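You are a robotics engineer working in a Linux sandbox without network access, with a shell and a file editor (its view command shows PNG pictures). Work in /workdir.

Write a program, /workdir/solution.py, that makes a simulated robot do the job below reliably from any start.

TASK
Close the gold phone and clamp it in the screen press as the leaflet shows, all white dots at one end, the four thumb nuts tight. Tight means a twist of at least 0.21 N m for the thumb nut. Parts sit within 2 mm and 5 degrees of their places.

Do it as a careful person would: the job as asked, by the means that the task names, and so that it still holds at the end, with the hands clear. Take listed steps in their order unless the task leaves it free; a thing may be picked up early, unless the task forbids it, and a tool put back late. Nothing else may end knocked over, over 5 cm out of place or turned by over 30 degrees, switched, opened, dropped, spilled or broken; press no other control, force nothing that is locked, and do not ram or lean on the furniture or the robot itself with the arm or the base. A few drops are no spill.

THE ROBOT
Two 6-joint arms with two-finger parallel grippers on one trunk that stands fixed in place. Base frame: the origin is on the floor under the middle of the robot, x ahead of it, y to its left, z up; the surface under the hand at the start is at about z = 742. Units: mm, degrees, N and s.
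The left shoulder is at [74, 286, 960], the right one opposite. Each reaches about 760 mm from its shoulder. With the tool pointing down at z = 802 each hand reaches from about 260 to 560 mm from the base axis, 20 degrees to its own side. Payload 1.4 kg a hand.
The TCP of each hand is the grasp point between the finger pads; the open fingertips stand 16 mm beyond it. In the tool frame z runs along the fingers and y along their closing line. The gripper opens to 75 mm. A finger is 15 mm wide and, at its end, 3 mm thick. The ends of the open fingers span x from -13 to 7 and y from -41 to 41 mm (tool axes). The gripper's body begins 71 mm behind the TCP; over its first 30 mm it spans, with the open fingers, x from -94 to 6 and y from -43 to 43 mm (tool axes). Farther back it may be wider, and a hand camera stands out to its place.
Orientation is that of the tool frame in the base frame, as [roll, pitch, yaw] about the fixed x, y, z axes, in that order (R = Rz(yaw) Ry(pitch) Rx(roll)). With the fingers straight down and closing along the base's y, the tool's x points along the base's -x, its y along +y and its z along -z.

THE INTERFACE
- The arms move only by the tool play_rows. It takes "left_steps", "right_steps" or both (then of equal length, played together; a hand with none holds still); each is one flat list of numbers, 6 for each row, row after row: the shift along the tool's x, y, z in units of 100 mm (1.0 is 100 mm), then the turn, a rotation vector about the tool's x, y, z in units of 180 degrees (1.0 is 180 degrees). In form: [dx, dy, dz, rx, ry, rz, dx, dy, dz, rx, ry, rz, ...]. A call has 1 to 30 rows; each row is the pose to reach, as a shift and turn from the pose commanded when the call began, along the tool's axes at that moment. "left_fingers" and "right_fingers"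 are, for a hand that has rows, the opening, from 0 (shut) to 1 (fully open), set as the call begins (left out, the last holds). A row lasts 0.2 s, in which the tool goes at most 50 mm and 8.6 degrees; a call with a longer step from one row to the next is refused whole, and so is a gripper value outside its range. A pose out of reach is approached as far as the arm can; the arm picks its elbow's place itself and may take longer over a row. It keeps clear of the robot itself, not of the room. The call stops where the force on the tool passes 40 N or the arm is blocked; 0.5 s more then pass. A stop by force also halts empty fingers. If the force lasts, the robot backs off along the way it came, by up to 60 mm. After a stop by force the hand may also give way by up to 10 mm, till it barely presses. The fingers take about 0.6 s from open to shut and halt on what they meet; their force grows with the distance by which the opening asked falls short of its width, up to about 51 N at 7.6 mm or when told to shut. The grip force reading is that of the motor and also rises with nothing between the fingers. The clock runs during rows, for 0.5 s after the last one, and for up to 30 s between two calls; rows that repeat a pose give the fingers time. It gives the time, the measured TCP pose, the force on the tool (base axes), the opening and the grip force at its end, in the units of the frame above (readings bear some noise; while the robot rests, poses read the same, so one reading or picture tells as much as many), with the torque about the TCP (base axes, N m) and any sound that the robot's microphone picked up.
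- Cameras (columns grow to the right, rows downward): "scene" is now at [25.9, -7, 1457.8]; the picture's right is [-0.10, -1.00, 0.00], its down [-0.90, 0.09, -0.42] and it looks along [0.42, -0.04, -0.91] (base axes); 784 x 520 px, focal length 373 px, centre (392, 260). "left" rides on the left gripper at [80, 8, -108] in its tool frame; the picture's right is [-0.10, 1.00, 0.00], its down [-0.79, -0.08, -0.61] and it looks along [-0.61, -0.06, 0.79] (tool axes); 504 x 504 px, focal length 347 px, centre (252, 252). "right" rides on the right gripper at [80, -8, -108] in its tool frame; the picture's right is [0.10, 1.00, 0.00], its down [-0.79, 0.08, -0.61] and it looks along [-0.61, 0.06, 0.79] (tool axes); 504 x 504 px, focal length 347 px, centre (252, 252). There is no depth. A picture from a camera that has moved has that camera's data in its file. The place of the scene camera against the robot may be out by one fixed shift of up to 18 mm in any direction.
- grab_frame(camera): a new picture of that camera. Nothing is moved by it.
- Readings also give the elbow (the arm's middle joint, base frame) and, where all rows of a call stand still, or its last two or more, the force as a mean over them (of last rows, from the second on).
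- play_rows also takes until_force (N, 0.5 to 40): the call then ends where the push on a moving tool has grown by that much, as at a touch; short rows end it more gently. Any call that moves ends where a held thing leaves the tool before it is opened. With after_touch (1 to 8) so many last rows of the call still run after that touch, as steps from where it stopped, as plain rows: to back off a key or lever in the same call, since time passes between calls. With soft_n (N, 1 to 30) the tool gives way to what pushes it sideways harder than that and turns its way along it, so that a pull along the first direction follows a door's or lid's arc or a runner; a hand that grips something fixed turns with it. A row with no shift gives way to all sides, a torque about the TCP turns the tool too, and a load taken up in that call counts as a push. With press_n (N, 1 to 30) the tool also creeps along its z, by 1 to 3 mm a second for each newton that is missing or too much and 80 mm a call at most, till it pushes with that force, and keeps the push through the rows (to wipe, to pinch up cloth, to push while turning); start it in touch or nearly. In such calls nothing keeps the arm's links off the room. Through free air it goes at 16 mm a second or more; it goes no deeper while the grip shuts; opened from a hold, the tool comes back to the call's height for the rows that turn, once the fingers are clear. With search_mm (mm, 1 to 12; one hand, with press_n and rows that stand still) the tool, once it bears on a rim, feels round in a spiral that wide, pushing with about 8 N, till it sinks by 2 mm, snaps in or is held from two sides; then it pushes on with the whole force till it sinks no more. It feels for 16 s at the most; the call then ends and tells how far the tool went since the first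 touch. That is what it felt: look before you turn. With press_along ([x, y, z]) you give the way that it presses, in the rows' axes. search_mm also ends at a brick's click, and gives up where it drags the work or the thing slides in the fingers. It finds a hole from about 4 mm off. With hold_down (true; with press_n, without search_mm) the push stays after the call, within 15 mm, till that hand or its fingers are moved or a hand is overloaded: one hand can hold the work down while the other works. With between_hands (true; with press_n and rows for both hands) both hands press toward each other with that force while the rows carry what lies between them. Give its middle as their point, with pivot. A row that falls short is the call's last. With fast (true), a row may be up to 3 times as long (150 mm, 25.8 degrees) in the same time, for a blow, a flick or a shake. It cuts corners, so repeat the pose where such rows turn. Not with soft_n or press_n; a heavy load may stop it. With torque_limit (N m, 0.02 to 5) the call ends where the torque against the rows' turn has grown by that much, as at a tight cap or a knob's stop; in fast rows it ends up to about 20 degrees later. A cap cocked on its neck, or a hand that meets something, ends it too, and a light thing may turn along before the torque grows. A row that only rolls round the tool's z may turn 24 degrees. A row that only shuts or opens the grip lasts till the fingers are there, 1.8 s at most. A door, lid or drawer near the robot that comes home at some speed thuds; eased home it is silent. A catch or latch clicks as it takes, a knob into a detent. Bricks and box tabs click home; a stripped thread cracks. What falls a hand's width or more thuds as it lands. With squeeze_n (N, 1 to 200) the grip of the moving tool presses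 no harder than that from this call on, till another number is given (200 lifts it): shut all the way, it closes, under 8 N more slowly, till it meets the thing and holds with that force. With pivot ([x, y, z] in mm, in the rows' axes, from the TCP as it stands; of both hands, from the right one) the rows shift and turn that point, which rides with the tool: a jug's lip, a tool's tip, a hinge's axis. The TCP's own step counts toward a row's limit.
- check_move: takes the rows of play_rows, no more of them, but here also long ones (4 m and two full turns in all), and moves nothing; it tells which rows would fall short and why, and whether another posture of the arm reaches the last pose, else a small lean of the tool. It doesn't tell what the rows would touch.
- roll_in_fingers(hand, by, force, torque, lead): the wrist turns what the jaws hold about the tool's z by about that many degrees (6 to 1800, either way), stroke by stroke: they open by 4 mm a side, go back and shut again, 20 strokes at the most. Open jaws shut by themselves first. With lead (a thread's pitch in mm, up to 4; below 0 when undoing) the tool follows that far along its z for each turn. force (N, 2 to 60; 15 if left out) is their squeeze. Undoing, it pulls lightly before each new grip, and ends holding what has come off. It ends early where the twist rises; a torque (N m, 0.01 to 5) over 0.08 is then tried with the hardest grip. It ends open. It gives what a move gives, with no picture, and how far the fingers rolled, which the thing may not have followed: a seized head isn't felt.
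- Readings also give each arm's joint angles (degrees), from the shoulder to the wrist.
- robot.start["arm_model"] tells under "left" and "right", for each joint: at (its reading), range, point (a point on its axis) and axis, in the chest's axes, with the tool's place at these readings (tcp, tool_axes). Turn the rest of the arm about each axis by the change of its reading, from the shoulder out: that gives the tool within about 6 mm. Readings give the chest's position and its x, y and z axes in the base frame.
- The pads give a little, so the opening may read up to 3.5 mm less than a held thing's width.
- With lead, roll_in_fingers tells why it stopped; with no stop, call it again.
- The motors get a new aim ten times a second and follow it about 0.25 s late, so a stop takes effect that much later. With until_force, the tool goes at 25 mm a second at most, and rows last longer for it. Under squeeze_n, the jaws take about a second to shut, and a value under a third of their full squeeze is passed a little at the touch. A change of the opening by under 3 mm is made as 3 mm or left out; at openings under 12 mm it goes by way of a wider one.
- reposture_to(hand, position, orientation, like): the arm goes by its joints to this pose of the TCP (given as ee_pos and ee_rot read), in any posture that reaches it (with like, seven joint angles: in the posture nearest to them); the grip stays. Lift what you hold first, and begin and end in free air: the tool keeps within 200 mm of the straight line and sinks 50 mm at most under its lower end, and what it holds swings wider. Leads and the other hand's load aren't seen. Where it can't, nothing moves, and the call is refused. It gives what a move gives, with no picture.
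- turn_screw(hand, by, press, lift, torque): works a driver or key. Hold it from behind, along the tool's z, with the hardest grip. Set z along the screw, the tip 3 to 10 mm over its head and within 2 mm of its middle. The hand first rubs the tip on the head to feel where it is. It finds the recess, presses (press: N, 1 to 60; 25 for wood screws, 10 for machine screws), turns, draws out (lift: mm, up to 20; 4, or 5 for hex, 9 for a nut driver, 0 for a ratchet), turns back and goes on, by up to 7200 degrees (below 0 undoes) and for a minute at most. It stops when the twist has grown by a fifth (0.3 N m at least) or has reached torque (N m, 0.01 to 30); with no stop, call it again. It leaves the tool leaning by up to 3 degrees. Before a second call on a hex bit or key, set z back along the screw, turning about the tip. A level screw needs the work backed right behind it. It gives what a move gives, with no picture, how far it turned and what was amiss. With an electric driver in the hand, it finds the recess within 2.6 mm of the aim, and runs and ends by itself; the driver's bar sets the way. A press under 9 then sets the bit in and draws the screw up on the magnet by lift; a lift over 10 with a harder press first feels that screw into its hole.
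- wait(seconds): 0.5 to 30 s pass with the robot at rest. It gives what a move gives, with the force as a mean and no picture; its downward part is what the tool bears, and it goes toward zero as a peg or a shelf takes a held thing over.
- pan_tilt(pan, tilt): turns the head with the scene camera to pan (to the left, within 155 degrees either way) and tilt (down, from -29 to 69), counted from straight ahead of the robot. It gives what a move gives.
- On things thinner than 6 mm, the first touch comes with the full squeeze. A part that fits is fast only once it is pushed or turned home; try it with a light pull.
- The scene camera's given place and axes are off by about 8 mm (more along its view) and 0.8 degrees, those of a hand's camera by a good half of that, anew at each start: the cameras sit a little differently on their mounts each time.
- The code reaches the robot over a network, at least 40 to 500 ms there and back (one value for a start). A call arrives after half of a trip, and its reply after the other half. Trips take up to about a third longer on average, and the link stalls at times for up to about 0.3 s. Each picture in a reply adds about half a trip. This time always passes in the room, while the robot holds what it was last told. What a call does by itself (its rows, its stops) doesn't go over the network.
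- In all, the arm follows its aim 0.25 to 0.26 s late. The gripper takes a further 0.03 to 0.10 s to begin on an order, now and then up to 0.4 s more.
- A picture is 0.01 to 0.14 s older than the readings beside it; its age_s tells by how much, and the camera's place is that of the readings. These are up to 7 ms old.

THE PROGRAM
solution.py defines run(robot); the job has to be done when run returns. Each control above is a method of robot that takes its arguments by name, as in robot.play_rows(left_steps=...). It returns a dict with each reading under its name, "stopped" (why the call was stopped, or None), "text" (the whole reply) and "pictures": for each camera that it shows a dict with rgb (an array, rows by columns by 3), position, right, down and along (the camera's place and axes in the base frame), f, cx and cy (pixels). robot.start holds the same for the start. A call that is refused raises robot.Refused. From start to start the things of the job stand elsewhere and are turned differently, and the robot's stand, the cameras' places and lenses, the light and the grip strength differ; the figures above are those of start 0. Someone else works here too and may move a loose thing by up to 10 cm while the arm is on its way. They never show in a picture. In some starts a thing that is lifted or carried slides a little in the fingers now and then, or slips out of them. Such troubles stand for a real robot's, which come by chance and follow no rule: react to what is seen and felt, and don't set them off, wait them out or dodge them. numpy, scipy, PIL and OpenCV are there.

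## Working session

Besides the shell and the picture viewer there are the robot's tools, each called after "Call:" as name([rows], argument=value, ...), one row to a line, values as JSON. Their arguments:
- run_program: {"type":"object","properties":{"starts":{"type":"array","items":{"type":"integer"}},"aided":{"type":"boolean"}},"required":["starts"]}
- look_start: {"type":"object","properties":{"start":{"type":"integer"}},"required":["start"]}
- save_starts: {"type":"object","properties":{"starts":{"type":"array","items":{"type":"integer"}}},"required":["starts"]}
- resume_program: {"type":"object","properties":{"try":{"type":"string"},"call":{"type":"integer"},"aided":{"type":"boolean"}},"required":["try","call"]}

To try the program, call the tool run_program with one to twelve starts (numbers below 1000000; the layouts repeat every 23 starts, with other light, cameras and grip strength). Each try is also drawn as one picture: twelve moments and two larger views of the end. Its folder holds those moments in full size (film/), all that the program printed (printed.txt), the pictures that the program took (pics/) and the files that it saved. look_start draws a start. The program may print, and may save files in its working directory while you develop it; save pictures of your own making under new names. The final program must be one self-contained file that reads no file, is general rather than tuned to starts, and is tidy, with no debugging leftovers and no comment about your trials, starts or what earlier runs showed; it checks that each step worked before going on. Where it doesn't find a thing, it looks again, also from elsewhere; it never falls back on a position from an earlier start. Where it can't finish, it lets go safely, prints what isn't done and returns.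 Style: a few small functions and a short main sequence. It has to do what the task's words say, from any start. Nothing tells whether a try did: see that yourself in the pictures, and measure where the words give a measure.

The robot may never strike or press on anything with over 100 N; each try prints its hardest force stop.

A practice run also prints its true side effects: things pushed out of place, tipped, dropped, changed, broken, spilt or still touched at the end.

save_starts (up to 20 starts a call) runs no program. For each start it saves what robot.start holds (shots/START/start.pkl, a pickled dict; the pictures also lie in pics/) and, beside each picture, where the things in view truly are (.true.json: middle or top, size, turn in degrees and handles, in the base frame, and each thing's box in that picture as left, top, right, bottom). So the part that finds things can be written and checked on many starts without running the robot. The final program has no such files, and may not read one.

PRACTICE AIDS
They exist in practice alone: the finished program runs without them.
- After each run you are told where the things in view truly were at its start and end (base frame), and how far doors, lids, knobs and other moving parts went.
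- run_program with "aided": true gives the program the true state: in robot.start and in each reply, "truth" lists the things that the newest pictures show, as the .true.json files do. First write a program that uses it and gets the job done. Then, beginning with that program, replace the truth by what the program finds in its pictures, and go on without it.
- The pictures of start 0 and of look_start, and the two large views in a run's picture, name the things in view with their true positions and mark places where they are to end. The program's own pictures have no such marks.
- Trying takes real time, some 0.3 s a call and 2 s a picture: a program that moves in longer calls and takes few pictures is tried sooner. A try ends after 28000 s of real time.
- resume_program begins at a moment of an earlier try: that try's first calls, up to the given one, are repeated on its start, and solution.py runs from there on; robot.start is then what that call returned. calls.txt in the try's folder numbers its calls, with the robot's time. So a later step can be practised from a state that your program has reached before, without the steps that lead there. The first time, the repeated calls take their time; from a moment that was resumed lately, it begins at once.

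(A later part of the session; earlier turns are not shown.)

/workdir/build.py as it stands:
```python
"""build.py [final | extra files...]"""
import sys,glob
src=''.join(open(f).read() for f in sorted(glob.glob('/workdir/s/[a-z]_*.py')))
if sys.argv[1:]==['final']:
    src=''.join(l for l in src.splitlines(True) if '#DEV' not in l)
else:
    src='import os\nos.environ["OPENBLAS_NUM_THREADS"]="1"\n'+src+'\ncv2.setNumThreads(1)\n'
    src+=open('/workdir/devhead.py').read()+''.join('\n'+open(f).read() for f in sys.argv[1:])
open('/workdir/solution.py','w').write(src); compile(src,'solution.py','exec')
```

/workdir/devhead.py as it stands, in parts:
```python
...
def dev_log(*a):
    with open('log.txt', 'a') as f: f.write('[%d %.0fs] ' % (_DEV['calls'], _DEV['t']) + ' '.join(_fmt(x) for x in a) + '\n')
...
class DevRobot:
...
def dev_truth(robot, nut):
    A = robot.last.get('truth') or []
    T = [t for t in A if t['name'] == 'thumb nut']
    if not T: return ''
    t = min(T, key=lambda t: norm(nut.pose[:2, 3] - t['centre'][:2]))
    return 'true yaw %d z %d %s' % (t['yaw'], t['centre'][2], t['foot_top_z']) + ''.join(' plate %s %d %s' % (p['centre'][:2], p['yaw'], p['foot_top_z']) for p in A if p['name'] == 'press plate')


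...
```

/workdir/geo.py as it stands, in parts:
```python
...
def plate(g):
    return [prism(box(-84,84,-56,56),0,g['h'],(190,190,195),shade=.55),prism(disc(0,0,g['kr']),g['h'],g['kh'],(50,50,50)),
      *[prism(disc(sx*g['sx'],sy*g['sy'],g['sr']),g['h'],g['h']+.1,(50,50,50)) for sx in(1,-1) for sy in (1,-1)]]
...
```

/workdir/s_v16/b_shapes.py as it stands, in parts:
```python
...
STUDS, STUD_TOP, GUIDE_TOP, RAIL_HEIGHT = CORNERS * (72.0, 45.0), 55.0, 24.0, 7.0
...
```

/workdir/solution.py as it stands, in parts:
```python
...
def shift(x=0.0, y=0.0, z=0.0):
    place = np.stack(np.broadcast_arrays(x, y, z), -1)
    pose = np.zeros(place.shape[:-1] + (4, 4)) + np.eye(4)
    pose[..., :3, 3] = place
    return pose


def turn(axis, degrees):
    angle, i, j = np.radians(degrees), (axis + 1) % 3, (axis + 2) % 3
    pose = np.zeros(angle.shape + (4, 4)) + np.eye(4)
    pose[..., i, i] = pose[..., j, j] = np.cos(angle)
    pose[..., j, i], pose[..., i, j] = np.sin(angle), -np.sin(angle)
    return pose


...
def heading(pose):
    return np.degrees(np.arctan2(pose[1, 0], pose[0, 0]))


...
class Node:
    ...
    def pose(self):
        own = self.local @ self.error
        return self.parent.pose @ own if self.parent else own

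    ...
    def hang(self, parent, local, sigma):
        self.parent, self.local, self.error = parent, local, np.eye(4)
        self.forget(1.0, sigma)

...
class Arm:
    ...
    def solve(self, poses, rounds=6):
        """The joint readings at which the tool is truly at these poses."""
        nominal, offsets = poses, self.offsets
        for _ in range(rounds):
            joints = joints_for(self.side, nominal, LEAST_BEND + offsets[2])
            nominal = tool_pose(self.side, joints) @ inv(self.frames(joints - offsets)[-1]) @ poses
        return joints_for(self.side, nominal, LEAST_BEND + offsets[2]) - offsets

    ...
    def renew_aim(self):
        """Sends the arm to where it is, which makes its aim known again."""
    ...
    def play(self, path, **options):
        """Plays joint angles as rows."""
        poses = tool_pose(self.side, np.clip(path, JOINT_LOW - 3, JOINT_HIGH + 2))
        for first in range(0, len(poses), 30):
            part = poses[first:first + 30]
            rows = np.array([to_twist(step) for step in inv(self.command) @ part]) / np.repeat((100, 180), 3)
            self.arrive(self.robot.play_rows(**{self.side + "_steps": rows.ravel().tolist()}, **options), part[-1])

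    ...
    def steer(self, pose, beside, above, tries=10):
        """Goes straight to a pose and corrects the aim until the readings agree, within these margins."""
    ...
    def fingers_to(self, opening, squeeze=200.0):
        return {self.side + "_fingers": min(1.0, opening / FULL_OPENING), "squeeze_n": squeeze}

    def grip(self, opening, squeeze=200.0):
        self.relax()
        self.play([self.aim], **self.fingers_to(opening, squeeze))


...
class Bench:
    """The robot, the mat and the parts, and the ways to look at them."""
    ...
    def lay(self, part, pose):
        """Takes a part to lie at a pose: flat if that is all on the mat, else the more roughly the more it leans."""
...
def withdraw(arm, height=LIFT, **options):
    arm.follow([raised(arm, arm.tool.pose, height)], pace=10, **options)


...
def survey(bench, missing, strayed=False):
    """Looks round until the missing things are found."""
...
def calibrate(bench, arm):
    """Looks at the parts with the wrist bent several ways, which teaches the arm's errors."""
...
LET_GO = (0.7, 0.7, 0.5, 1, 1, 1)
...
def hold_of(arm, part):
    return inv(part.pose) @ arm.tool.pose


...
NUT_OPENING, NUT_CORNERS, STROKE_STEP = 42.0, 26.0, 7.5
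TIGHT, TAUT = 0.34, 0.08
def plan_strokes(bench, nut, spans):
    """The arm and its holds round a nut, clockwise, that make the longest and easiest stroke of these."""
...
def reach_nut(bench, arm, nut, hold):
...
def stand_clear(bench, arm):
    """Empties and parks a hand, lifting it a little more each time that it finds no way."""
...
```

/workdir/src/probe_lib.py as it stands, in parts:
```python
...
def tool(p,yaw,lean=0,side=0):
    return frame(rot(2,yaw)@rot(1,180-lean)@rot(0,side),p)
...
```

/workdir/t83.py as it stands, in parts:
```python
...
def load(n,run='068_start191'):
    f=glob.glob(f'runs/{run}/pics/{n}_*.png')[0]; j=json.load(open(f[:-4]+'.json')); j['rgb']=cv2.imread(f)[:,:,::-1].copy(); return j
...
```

```bash
cd /workdir && sed -n 1,110p s/f_bench.py; grep -n "def calibrate" -A32 s/h_skills.py; grep -n "def check_press" -A16 s/*.py; grep -n "def fold_arms" -A22 s/*.py; grep -n "def survey" -A30 s/*.py
```

```text
# ---------------------------------------------------------------- the bench as the robot knows it

KINDS = ("base", "plate", "pad", "pad", "screen", "phone", "battery", "nut", "nut", "nut", "nut", "board")
SLABS = ("pad", "phone", "screen")
LYING = (4, 4, 0.1, 0.1, 0.1, 5)
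SLANTS = ((Y, 16.0), (X, 35.0), (X, 47.0), (X, 59.0), (X, 71.0))
EXACT, NOWHERE = np.zeros(6), shift(z=-SURFACE)
LEAST_MERIT = {"mat": 0.85, "nut": 1.15, "battery": 1.05, "board": 0.85, "phone": 0.75}
LEAST_EVIDENCE = {"pad": 1.5, "nut": 1.2, "battery": 0.8, "screen": 0.4}


def attitudes_of(part, strayed, from_head):
    """The ways in which a part may lie flat and those in which it may stand aslant, each with its least likeness."""
    may_flip = strayed and (part.kind in ("board", "battery") or (part.kind == "nut" and not from_head))
    may_prop = strayed and part.kind in SLABS and from_head
    return ([(np.eye(4), 0.12), (part.shape.upturned(), 0.45)][:1 + may_flip],
            [(part.shape.propped(axis, way * angle), 0.2) for way in (1, -1) for axis, angle in SLANTS if may_prop])


class Bench:
    """The robot, the mat and the parts, and the ways to look at them."""

    def __init__(self, robot):
        self.robot, self.belief, self.vain_pushes = robot, Belief(), []
        self.room = Node(self.belief, None, np.eye(4), EXACT, DECK)
        self.arms = [Arm(robot, side, self.room) for side in SHOULDER]
        self.arms[1].other, self.arms[0].other = self.arms
        self.head, self.place = (Node(self.belief, self.room, np.eye(4), EXACT) for _ in range(2))
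        self.mat, self.rails, *self.parts = [Node(self.belief, self.room, NOWHERE, EXACT, SHAPES[kind], kind)
                                             for kind in ("mat", "rails", *KINDS)]
        self.base, self.screen, self.phone = (self.parts[KINDS.index(kind)] for kind in ("base", "screen", "phone"))

    def scenery(self):
        hands = [node for arm in self.arms for node in (arm.tool, *arm.fingers)]
        return [self.mat, self.room, *hands, *[thing for thing in (self.rails, *self.parts) if thing.pose[2, 3] > 0]]

    def picture(self, arm):
        """A view from a hand, taken once the arm has stopped swinging."""
        for _ in range(5):
            picture = self.robot.grab_frame(camera=arm.side)["pictures"][arm.side]
            swing = to_twist(inv(arm.measured @ arm.camera.local) @ camera_pose(picture))
            if norm(swing[:3]) < 2 and norm(swing[3:]) < 0.35:
                break
            dev_log("  swinging", swing)  #DEV
            arm.rest()
        travelled = norm((arm.joints - arm.pictured) * (1, 1, 0.5, 0.5, 0.5, 0.3))
        arm.tool.forget(min(1.0, 0.1 + travelled / 40), SLACK)
        arm.pictured = arm.joints
        return View(picture, arm.camera)

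    def overview(self, pan, down):
        self.robot.pan_tilt(pan=pan, tilt=down)
        self.robot.wait(seconds=0.5)
        picture = self.robot.grab_frame(camera="scene")["pictures"]["scene"]
        self.head.hang(self.room, camera_pose(picture), (12, 12, 15, 0.6, 0.6, 0.6))
        return View(picture, self.head)

    def track(self, view, schedule):
        """Fits all that is known to a view, and turns round the parts that show their mark at the other end."""
        things = self.scenery()
        wanted = [thing for thing in things if thing.kind != "robot" or thing.parent is view.camera.parent]
        align(view, things, wanted, schedule)
        for part in self.parts:
            marked = part.kind not in SYMMETRY and part.parent is self.room
            if marked and part.seen > WELL_SEEN and part.match > GOOD_MATCH:
                part.votes += view.vote(things, part)
            if part.votes < -0.6:
                dev_log("REVERSED", part.kind)  #DEV
                part.votes *= -1
                self.lay(part, part.pose @ turn(Z, 180.0))
                align(view, things, [part], NEAR)
        dev_view(self, view)  #DEV

    def look(self, arm, part):
        """Updates the belief from a hand's view; with more doubt if the part at work or the press fits poorly."""
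        view, before = self.picture(arm), self.belief.save()
        self.track(view, NEAR)
        matches = {thing: thing.match for thing in (part, self.base) if thing.seen > WELL_SEEN}
        if min(matches.values(), default=1) < SURE_MATCH:
            first = self.belief.save()
            self.belief.restore(before)
            arm.tool.doubt((3, 3, 3, 0.7, 0.7, 0.7))
            self.base.doubt((3, 3, 0, 0, 0, 3))
            part.doubt((4, 4, 1.5, 3, 3, 6))
            self.track(view, WIDE)
            dev_log("  second look", list(matches.values()), [thing.match for thing in matches])  #DEV
            if sum(thing.match - match for thing, match in matches.items()) < 0.08:
                self.belief.restore(first)
        return view

    def lay(self, part, pose):
        """Takes a part to lie at a pose: flat if that is all on the mat, else the more roughly the more it leans."""
        corners = apply(inv(self.mat.pose) @ pose, part.shape.foot(pose, 2, 2))
        flat = part is self.mat or (np.abs(corners) < (*(self.mat.shape.half + 3), 1)).all()
        if flat and part.kind in SLABS:
            flat = resting(part.shape, pose, self.supports(part))[Z, 3] < SURFACE + 3
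        lean = min(8.0, 2.5 + tilt(pose) / 4)
        part.hang(self.room, pose, LYING if flat else (4, 4, 1 + lean / 4, lean, lean, 3 + lean))

    def on_bench(self, pose, margin=0):
        x, y, _ = apply(inv(self.mat.pose), pose[:3, 3])
        return abs(x) < 210 - margin and margin - 320 < y < 290 - margin

    def supports(self, part):
        return [thing for thing in self.scenery()
                if thing.kind != "robot" and thing is not part and not thing.rests_on(part)]

    def settled(self, view, part, pose):
91:def calibrate(bench, arm):
92-    """Looks at the parts with the wrist bent several ways, which teaches the arm's errors."""
93-    sizes = [norm(part.shape.half) for part in bench.parts]
94-    for wrist, opening in zip(WRIST_POSES, (FULL_OPENING, 25, 50, FULL_OPENING)):
95-        hover(bench, arm, [part.pose[:3, 3] for part in bench.parts], sizes, wrist)
96-        arm.grip(opening)
97-        view = bench.picture(arm)
98-        if wrist is WRIST_POSES[0]:
99-            align(view, [arm.tool, *arm.fingers], arm.fingers, NEAR)
100-        bench.track(view, WIDE)
s/i_parts.py:98:def check_press(bench):
s/i_parts.py-99-    if bench.base.seen > WELL_SEEN and bench.base.match < 0.3:
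s/i_parts.py-100-        raise Trouble("the press is not where it was")
s/i_parts.py-101-
s/i_parts.py-102-
s/i_parts.py-103-def watch(bench, arm, part):
s/i_parts.py-104-    """Looks at the part in the hand, which may have slid, and at what it may have nudged."""
s/i_parts.py-105-    if not is_holding(arm, part):
s/i_parts.py-106-        raise Trouble(f"the {part.kind} has slipped out")
s/i_parts.py-107-    part.doubt(SLIDING)
s/i_parts.py-108-    for other in bench.parts:
s/i_parts.py-109-        other.doubt(NUDGED if other is not part else EXACT)
s/i_parts.py-110-    bench.look(arm, part)
s/i_parts.py-111-
s/i_parts.py-112-
s/i_parts.py-113-def lower(bench, arm, part, seat):
s/i_parts.py-114-    """Lowers a held part past its guides until it is seen to be seated. If it sticks, tries nearer and farther too."""
s/h_skills.py:32:def fold_arms(bench):
s/h_skills.py-33-    """Takes the arms out of the head's view, drawing each in before it turns."""
s/h_skills.py-34-    for arm in bench.arms:
s/h_skills.py-35-        arm.follow([np.r_[arm.joints[0], PARKED[arm.side][1:]], np.array(PARKED[arm.side])])
s/h_skills.py-36-
s/h_skills.py-37-
s/h_skills.py-38-def hover(bench, arm, points, weights, wrist):
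s/h_skills.py-39-    """Takes a hand, with the wrist in a given pose, to where its camera shows most of some points."""
s/h_skills.py-40-    lean, swing, roll, height = map(float, wrist)
s/h_skills.py-41-    places = apply(bench.mat.pose, combinations(np.arange(-160, 120, 20), np.arange(-240, 200, 20), (height,)).T)
s/h_skills.py-42-    poses = (shift(*places.T) @ turn(Z, bearing_of(arm.side, places))
s/h_skills.py-43-             @ turn(Y, 180 - lean) @ turn(X, swing) @ turn(Z, roll))
s/h_skills.py-44-    cameras = poses @ arm.camera.local
s/h_skills.py-45-    sights, hidden = apply(inv(cameras), points), np.stack([screened(bench, cameras, point) for point in points], 1)
s/h_skills.py-46-    off = norm(sights[..., :2] / np.maximum(sights[..., 2:], 1) - (0, -0.3), axis=-1)
s/h_skills.py-47-    shown = np.exp(-5 * off ** 2) * ~hidden @ weights
s/h_skills.py-48-    cost = 100 * strain(arm, obstacles(bench, arm, roomy=True), poses, FULL_OPENING, 70) - shown
s/h_skills.py-49-    park(bench, arm.other)
s/h_skills.py-50-    if np.isfinite(cost.min()):
s/h_skills.py-51-        travel(bench, arm, arm.solve(poses[cost.argmin()]), wanted_gap=50)
s/h_skills.py-52-
s/h_skills.py-53-
s/h_skills.py-54-def views(bench, last_seen):
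s/h_skills.py:72:def survey(bench, missing, strayed=False):
s/h_skills.py-73-    """Looks round until the missing things are found."""
s/h_skills.py-74-    for view in views(bench, [thing.pose[:3, 3] for thing in missing]):
s/h_skills.py-75-        if bench.mat not in missing:
s/h_skills.py-76-            bench.track(view, NEAR if view.camera is bench.head else WIDE)
s/h_skills.py-77-        elif not bench.find(view, bench.mat, (450, 100, SURFACE), 300):
s/h_skills.py-78-            continue
s/h_skills.py-79-        for part in bench.parts:
s/h_skills.py-80-            if part not in missing and part.parent is bench.room and part.seen > WELL_SEEN and part.match < GOOD_MATCH:
s/h_skills.py-81-                bench.find(view, part, part.pose[:3, 3], 130)
s/h_skills.py-82-        middle, on_rails = apply(bench.mat.pose, [(0, 0, 0), (0, 0, RAIL_HEIGHT * (not strayed))])
s/h_skills.py-83-        missing = [part for part in bench.parts if part in missing and not is_plain(part)
s/h_skills.py-84-                   and not bench.find(view, part, on_rails if part is bench.screen else middle, 370, strayed)]
s/h_skills.py-85-        dev_view(bench, view)  #DEV
s/h_skills.py-86-        if not missing:
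s/h_skills.py-87-            return
s/h_skills.py-88-    raise Trouble("not found: " + ", ".join(thing.kind for thing in missing))
s/h_skills.py-89-
s/h_skills.py-90-
s/h_skills.py-91-def calibrate(bench, arm):
s/h_skills.py-92-    """Looks at the parts with the wrist bent several ways, which teaches the arm's errors."""
s/h_skills.py-93-    sizes = [norm(part.shape.half) for part in bench.parts]
s/h_skills.py-94-    for wrist, opening in zip(WRIST_POSES, (FULL_OPENING, 25, 50, FULL_OPENING)):
s/h_skills.py-95-        hover(bench, arm, [part.pose[:3, 3] for part in bench.parts], sizes, wrist)
s/h_skills.py-96-        arm.grip(opening)
s/h_skills.py-97-        view = bench.picture(arm)
s/h_skills.py-98-        if wrist is WRIST_POSES[0]:
s/h_skills.py-99-            align(view, [arm.tool, *arm.fingers], arm.fingers, NEAR)
s/h_skills.py-100-        bench.track(view, WIDE)
```

```bash
cd /workdir && cat > x12.py <<'E'

def probe(bench, nut):
    arm, holds = plan_strokes(bench, nut, (60,))
    mid = holds[len(holds) // 2:]
    reach_nut(bench, arm, nut, mid[0])
    arm.grip(0)
    if arm.opening > NUT_CORNERS:
        arm.grip(NUT_OPENING); arm.steer(nut.pose @ mid[3], 2, 1.2); arm.grip(0)
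    hold, angle = hold_of(arm, nut), 0.0
    dev_log('PROBE', nut.pose[:3, 3], arm.side, arm.opening, arm.twist, dev_truth(arm.robot, nut))
    def go(angle):
        arm.play([arm.solve(shift(z=1) @ nut.pose @ turn(Z, angle) @ hold)])
        dev_log('  probe', angle, arm.twist, heading(arm.tool.pose), dev_truth(arm.robot, nut)[:22])
    for _ in range(16):
        angle += 1.2; go(angle)
    while arm.twist < TIGHT and angle > -25:
        angle -= 1.5; go(angle)
    withdraw(arm, **arm.fingers_to(NUT_OPENING))

def run(robot):
    robot = DevRobot(robot); bench = Bench(robot)
    base, plate, pad, second_pad, screen, phone, battery, *nuts, board = bench.parts
    [arm.renew_aim() for arm in bench.arms]
    survey(bench, [bench.mat])
    T = robot.last['truth']
    for t in T: dev_log(t)
    b = [t for t in T if 'press base' in t['name']][0]
    bench.lay(base, shift(*b['centre'][:2], bench.mat.pose[2, 3]) @ turn(Z, float(b['yaw'])))
    plate.hang(base, shift(0, 0, 36), LET_GO)
    for nut, stud in zip(nuts, STUDS): nut.hang(base, shift(*stud, 41), (0.1, 0.1, 0.3, 0.1, 0.1, 0.1))
    keep = bench.parts; bench.parts = [base, plate, *nuts]
    calibrate(bench, bench.arms[0] if bench.arms[0].side == 'left' else bench.arms[1])
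    bench.parts = keep
    for nut in sorted(nuts, key=lambda n: n.pose[1, 3]): probe(bench, nut)
    for arm in bench.arms: stand_clear(bench, arm)
E
python3 build.py x12.py; grep -n "^STUDS\|^SURFACE" s/*.py; python3 - <<'E'
import json
T=json.load(open('/workdir/shots/12/pics/000_scene.true.json'))
print([t for t in (T if isinstance(T,list) else T.get('things',T)) if 'base' in t['name']])
E
grep -n "def base_shape\|\"base\"" s/b_shapes.py | head
```

```text
s/a_geometry.py:22:SURFACE = 742.0
s/b_shapes.py:95:STUDS, STUD_TOP, GUIDE_TOP, RAIL_HEIGHT = CORNERS * (72.0, 45.0), 55.0, 24.0, 7.0
[{'name': 'screen press base', 'centre': [508.0, 122.0, 770.0], 'size': [180.0, 122.0, 55.0], 'yaw': -50.0, 'tilt': 0, 'foot_top_z': [742.0, 797.0], 'box': [344, 196, 414, 254]}]
100:    "base": Shape(3, prism(rounded(179.7, 121.5, 7.4), 3, 16, (165, 55, 50)),
```

```bash
cd /workdir && sed -i 's/bench.mat.pose\[2, 3\])/SURFACE)/' x12.py && python3 build.py x12.py
```

```text
(no output)
```

Call:
resume_program(try="071_start219", call=1217, aided=true)

```text
start 219: the program ran to its end; ended at 1996 s after 188 calls; force stops 0; side effects: none; picture: runs/072_start219/film.png
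truly, at the start (base frame, mm): screen press base middle [508.0, 122.0, 770.0], turned -50.0 degrees; pressing pad middle [257.0, 107.0, 744.0], turned -34.0 degrees; open gold phone middle [610.0, 22.0, 745.0], turned 46.0 degrees; small logic board middle [433.0, -5.0, 744.0], turned -133.0 degrees; narrow silver battery middle [447.0, -93.0, 744.0], turned -127.0 degrees; small phone screen middle [676.0, -59.0, 751.0], turned 49.0 degrees; pressing pad middle [341.0, -19.0, 744.0], turned -43.0 degrees; press plate middle [366.0, 219.0, 756.0], turned 43.0 degrees; thumb nut middle [487.0, -144.0, 749.0], turned -11.0 degrees; thumb nut middle [581.0, -139.0, 749.0], turned 44.0 degrees; thumb nut middle [629.0, -190.0, 747.0], turned 60.0 degrees; thumb nut middle [403.0, 36.0, 749.0], turned -137.0 degrees; tablet battery middle [290.0, 339.0, 745.0], turned -45.0 degrees; tablet main board middle [187.0, 293.0, 751.0], turned -45.0 degrees; tablet battery middle [233.0, 396.0, 745.0], turned -45.0 degrees; press leaflet middle [629.0, 319.0, 873.0], turned -45.0 degrees
truly, at the end (base frame, mm): screen press base middle [507.0, 122.0, 770.0], turned -50.0 degrees; press plate middle [508.0, 122.0, 791.0], turned -50.0 degrees; thumb nut middle [427.0, 148.0, 790.0], turned 15.0 degrees; thumb nut middle [496.0, 206.0, 790.0], turned 77.0 degrees; thumb nut middle [519.0, 38.0, 790.0], turned 140.0 degrees; thumb nut middle [588.0, 96.0, 790.0], turned -162.0 degrees; tablet battery middle [233.0, 396.0, 745.0], turned -45.0 degrees; tablet main board middle [187.0, 293.0, 751.0], turned -45.0 degrees; tablet battery middle [290.0, 339.0, 745.0], turned -45.0 degrees; open tablet middle [92.0, 502.0, 755.0], turned -45.0 degrees; tablet leaflet middle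 [254.0, 664.0, 873.0], turned -45.0 degrees
```

```bash
cd /workdir && cp final_v7.py solution.py; grep "PROBE\|probe\|TROUBLE\|STOPPED" runs/072_start219/log.txt | cut -c1-170
```

```text
[29 1843s] PROBE [519.55  36.76 783.04] left 26.20 -0.07 true yaw 139 z 791 [783.0, 798.0] plate [508.0, 122.0] -50 [777.0, 805.0]
[30 1844s]   probe 1.20 -0.25 127.55 true yaw 139 z 791 [78
[31 1845s]   probe 2.40 -0.33 127.86 true yaw 139 z 791 [78
[32 1846s]   probe 3.60 -0.50 128.28 true yaw 140 z 791 [78
[33 1846s]   probe 4.80 -0.36 129.73 true yaw 141 z 791 [78
[34 1847s]   probe 6.00 -0.57 131.06 true yaw 143 z 791 [78
[35 1848s]   probe 7.20 -0.44 132.73 true yaw 144 z 791 [78
[36 1849s]   probe 8.40 -0.29 134.18 true yaw 146 z 791 [78
[37 1850s]   probe 9.60 -0.33 135.63 true yaw 148 z 791 [78
[38 1851s]   probe 10.80 -0.35 137.29 true yaw 150 z 791 [78
[39 1852s]   probe 12.00 -0.21 138.43 true yaw 152 z 791 [78
[40 1853s]   probe 13.20 -0.19 139.58 true yaw 154 z 791 [78
[41 1853s]   probe 14.40 -0.24 141.55 true yaw 165 z 791 [78
[42 1854s]   probe 15.60 -0.18 142.59 true yaw 166 z 791 [78
[43 1855s]   probe 16.80 -0.16 143.83 true yaw 167 z 791 [78
[44 1856s]   probe 18.00 -0.14 144.87 true yaw 168 z 791 [78
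[45 1857s]   probe 19.20 -0.10 146.11 true yaw 170 z 791 [78
[46 1857s]   probe 17.70 -0.04 145.91 true yaw 169 z 791 [78
[47 1858s]   probe 16.20 0.04 145.17 true yaw 169 z 791 [78
[48 1859s]   probe 14.70 0.00 143.52 true yaw 167 z 791 [78
[49 1860s]   probe 13.20 0.01 141.96 true yaw 166 z 791 [78
[50 1861s]   probe 11.70 0.05 140.20 true yaw 164 z 791 [78
[51 1862s]   probe 10.20 -0.03 139.06 true yaw 163 z 791 [78
[52 1862s]   probe 8.70 0.03 137.40 true yaw 161 z 791 [78
[53 1863s]   probe 7.20 -0.01 136.05 true yaw 160 z 791 [78
[54 1864s]   probe 5.70 0.03 134.39 true yaw 158 z 791 [78
[55 1865s]   probe 4.20 0.00 132.94 true yaw 156 z 791 [78
[56 1866s]   probe 2.70 0.01 131.60 true yaw 155 z 791 [78
[57 1866s]   probe 1.20 0.02 130.36 true yaw 154 z 791 [78
[58 1868s]   probe -0.30 0.04 128.60 true yaw 152 z 791 [78
[59 1868s]   probe -1.80 0.09 127.25 true yaw 151 z 791 [78
[60 1869s]   probe -3.30 0.08 125.80 true yaw 149 z 791 [78
[61 1870s]   probe -4.80 0.06 124.46 true yaw 148 z 791 [78
[62 1871s]   probe -6.30 0.07 123.11 true yaw 147 z 791 [78
[63 1872s]   probe -7.80 0.01 121.47 true yaw 145 z 791 [78
[64 1872s]   probe -9.30 0.17 120.52 true yaw 144 z 791 [78
[65 1873s]   probe -10.80 0.10 119.08 true yaw 143 z 791 [78
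[66 1874s]   probe -12.30 0.19 117.65 true yaw 142 z 791 [78
[67 1875s]   probe -13.80 0.19 116.30 true yaw 140 z 791 [78
[68 1876s]   probe -15.30 0.52 115.49 true yaw 140 z 791 [78
[78 1889s] PROBE [589.57  95.18 783.07] left 25.10 -0.10 true yaw -160 z 790 [783.0, 798.0] plate [508.0, 122.0] -50 [777.0, 805.0]
[79 1890s]   probe 1.20 -0.17 136.24 true yaw -160 z 790 [7
[80 1891s]   probe 2.40 -0.26 136.34 true yaw -159 z 790 [7
[81 1892s]   probe 3.60 -0.53 136.66 true yaw -159 z 790 [7
[82 1892s]   probe 4.80 -0.38 137.93 true yaw -158 z 790 [7
[83 1893s]   probe 6.00 -0.49 139.22 true yaw -157 z 790 [7
[84 1894s]   probe 7.20 -0.44 140.37 true yaw -156 z 790 [7
[85 1895s]   probe 8.40 -0.46 141.76 true yaw -154 z 790 [7
[86 1896s]   probe 9.60 -0.37 143.13 true yaw -153 z 790 [7
[87 1896s]   probe 10.80 -0.36 144.26 true yaw -152 z 790 [7
[88 1897s]   probe 12.00 -0.41 145.74 true yaw -150 z 790 [7
[89 1898s]   probe 13.20 -0.34 147.03 true yaw -149 z 790 [7
[90 1899s]   probe 14.40 -0.31 148.40 true yaw -148 z 790 [7
[91 1900s]   probe 15.60 -0.35 149.45 true yaw -147 z 790 [7
[92 1901s]   probe 16.80 -0.26 151.13 true yaw -145 z 790 [7
[93 1902s]   probe 18.00 -0.25 152.30 true yaw -143 z 790 [7
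[94 1902s]   probe 19.20 -0.22 153.67 true yaw -142 z 790 [7
[95 1903s]   probe 17.70 -0.12 153.57 true yaw -142 z 790 [7
[96 1904s]   probe 16.20 -0.05 152.94 true yaw -142 z 790 [7
[97 1905s]   probe 14.70 0.03 151.67 true yaw -142 z 790 [7
[98 1906s]   probe 13.20 0.04 150.29 true yaw -143 z 790 [7
[99 1906s]   probe 11.70 0.07 149.02 true yaw -144 z 790 [7
[100 1907s]   probe 10.20 0.16 147.75 true yaw -145 z 790 [7
[101 1908s]   probe 8.70 0.16 146.27 true yaw -146 z 790 [7
[102 1909s]   probe 7.20 0.19 144.82 true yaw -147 z 790 [7
[103 1910s]   probe 5.70 0.11 143.43 true yaw -148 z 790 [7
[104 1911s]   probe 4.20 0.13 142.37 true yaw -149 z 790 [7
[105 1911s]   probe 2.70 0.16 140.88 true yaw -151 z 790 [7
[106 1912s]   probe 1.20 0.18 139.45 true yaw -152 z 790 [7
[107 1913s]   probe -0.30 0.21 138.20 true yaw -153 z 790 [7
[108 1914s]   probe -1.80 0.22 137.13 true yaw -154 z 790 [7
[109 1915s]   probe -3.30 0.28 135.54 true yaw -155 z 790 [7
[110 1915s]   probe -4.80 0.32 134.04 true yaw -156 z 790 [7
[111 1916s]   probe -6.30 0.28 132.93 true yaw -157 z 790 [7
[112 1917s]   probe -7.80 0.31 131.54 true yaw -158 z 790 [7
[113 1918s]   probe -9.30 0.34 129.87 true yaw -159 z 790 [7
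[114 1919s]   probe -10.80 0.32 129.01 true yaw -160 z 790 [7
[115 1919s]   probe -12.30 0.31 127.43 true yaw -161 z 790 [7
[116 1920s]   probe -13.80 0.34 126.13 true yaw -162 z 790 [7
[117 1921s]   probe -15.30 0.39 124.88 true yaw -162 z 790 [7
[123 1930s] PROBE [427.33 146.29 783.05] left 25.50 -0.01 true yaw 13 z 790 [783.0, 798.0] plate [508.0, 122.0] -50 [777.0, 805.0]
[124 1931s]   probe 1.20 0.02 166.14 true yaw 13 z 790 [783
[125 1932s]   probe 2.40 0.01 167.05 true yaw 13 z 790 [783
[126 1933s]   probe 3.60 -0.09 167.96 true yaw 13 z 790 [783
[127 1934s]   probe 4.80 -0.18 168.36 true yaw 13 z 790 [783
[128 1934s]   probe 6.00 -0.24 168.86 true yaw 13 z 790 [783
[129 1935s]   probe 7.20 -0.35 169.67 true yaw 13 z 790 [783
[130 1936s]   probe 8.40 -0.40 170.27 true yaw 13 z 790 [783
[131 1937s]   probe 9.60 -0.52 170.98 true yaw 13 z 790 [783
[132 1938s]   probe 10.80 -0.50 172.09 true yaw 14 z 790 [783
[133 1938s]   probe 12.00 -0.42 173.40 true yaw 16 z 790 [783
[134 1939s]   probe 13.20 -0.44 174.81 true yaw 17 z 790 [783
[135 1940s]   probe 14.40 -0.43 175.92 true yaw 18 z 790 [783
[136 1941s]   probe 15.60 -0.40 177.23 true yaw 19 z 790 [783
[137 1942s]   probe 16.80 -0.34 178.74 true yaw 21 z 790 [783
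[138 1943s]   probe 18.00 -0.31 -179.94 true yaw 22 z 790 [783
[139 1943s]   probe 19.20 -0.26 -178.63 true yaw 24 z 790 [783
[140 1944s]   probe 17.70 -0.18 -178.63 true yaw 24 z 790 [783
[141 1945s]   probe 16.20 -0.07 -178.84 true yaw 24 z 790 [783
[142 1946s]   probe 14.70 0.06 -178.94 true yaw 24 z 790 [783
[143 1947s]   probe 13.20 0.15 -179.84 true yaw 23 z 790 [783
[144 1947s]   probe 11.70 0.21 178.84 true yaw 22 z 790 [783
[145 1948s]   probe 10.20 0.23 177.23 true yaw 21 z 790 [783
[146 1949s]   probe 8.70 0.24 176.22 true yaw 20 z 790 [783
[147 1950s]   probe 7.20 0.31 174.81 true yaw 19 z 790 [783
[148 1951s]   probe 5.70 0.18 173.40 true yaw 18 z 790 [783
[149 1951s]   probe 4.20 0.33 172.29 true yaw 17 z 790 [783
[150 1952s]   probe 2.70 0.35 170.78 true yaw 15 z 790 [783
[163 1970s] PROBE [497.15 205.3  783.11] left 26.00 0.07 true yaw 73 z 790 [783.0, 798.0] plate [508.0, 122.0] -50 [777.0, 805.0]
[164 1971s]   probe 1.20 -0.07 85.36 true yaw 73 z 790 [783
[165 1972s]   probe 2.40 -0.13 86.47 true yaw 73 z 790 [783
[166 1973s]   probe 3.60 -0.08 88.08 true yaw 73 z 790 [783
[167 1974s]   probe 4.80 0.00 89.07 true yaw 73 z 790 [783
[168 1974s]   probe 6.00 0.04 90.98 true yaw 73 z 790 [783
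[169 1975s]   probe 7.20 0.01 92.08 true yaw 73 z 790 [783
[170 1976s]   probe 8.40 -0.03 92.88 true yaw 73 z 790 [783
[171 1977s]   probe 9.60 -0.07 93.40 true yaw 73 z 790 [783
[172 1978s]   probe 10.80 -0.16 94.31 true yaw 73 z 790 [783
[173 1978s]   probe 12.00 -0.31 95.21 true yaw 73 z 790 [783
[174 1979s]   probe 13.20 -0.37 95.71 true yaw 73 z 790 [783
[175 1980s]   probe 14.40 -0.46 96.42 true yaw 74 z 790 [783
[176 1981s]   probe 15.60 -0.50 97.33 true yaw 75 z 790 [783
[177 1982s]   probe 16.80 -0.49 98.64 true yaw 76 z 790 [783
[178 1982s]   probe 18.00 -0.45 99.65 true yaw 77 z 790 [783
[179 1983s]   probe 19.20 -0.44 101.06 true yaw 78 z 790 [783
[180 1984s]   probe 17.70 -0.20 101.16 true yaw 78 z 790 [783
[181 1985s]   probe 16.20 -0.13 101.05 true yaw 78 z 790 [783
[182 1986s]   probe 14.70 0.09 100.96 true yaw 78 z 790 [783
[183 1986s]   probe 13.20 0.18 100.15 true yaw 78 z 790 [783
[184 1987s]   probe 11.70 0.29 99.55 true yaw 78 z 790 [783
[185 1988s]   probe 10.20 0.37 98.54 true yaw 77 z 790 [783
```

```bash
cd /workdir; cmp solution.py runs/070_start198/solution.py && cmp solution.py runs/071_start221/solution.py && echo identical; grep -n "^import\|^from" solution.py; grep -n "#" solution.py; grep -n "print(" solution.py; grep -nic "dev_\|truth\|pickle\|open(" solution.py; sed -n 1,14p solution.py
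```

```text
identical
6:import contextlib
7:import itertools
8:from types import SimpleNamespace
9:from typing import NamedTuple
11:import cv2
12:import numpy as np
13:from numpy.linalg import inv, norm
14:from scipy import fft
15:from scipy.linalg import block_diag
16:from scipy.ndimage import gaussian_filter1d, maximum_filter1d
17:from scipy.optimize import linprog
18:from scipy.spatial import ConvexHull
19:from scipy.spatial.transform import Rotation
33:# ---------------------------------------------------------------- poses, singly or in stacks
90:# ---------------------------------------------------------------- arm kinematics
128:# ---------------------------------------------------------------- shapes
262:# ---------------------------------------------------------------- belief
328:# ---------------------------------------------------------------- matching shapes to a picture
600:# ---------------------------------------------------------------- finding shapes in a picture
650:# ---------------------------------------------------------------- arms
826:# ---------------------------------------------------------------- the bench as the robot knows it
1036:# ---------------------------------------------------------------- planning
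1362:# ---------------------------------------------------------------- looking round
1461:# ---------------------------------------------------------------- moving parts
1740:# ---------------------------------------------------------------- thumb nuts
1876:# ---------------------------------------------------------------- the job
1912:    print(f"The {arm.side} hand is not clear: {trouble}.")
1922:            print(f"Stopped: {trouble}. Not done:", ", ".join(step[0] for step in steps[done:]))
0
"""Closes the gold phone and clamps it in the screen press.

Shape models are matched to the pictures. One Kalman filter holds the places of the parts and the errors of
the arms and cameras, so that every picture improves both. Units: mm, degrees, N and N m.
"""
import contextlib
import itertools
from types import SimpleNamespace
from typing import NamedTuple

import cv2
import numpy as np
from numpy.linalg import inv, norm
from scipy import fft
```

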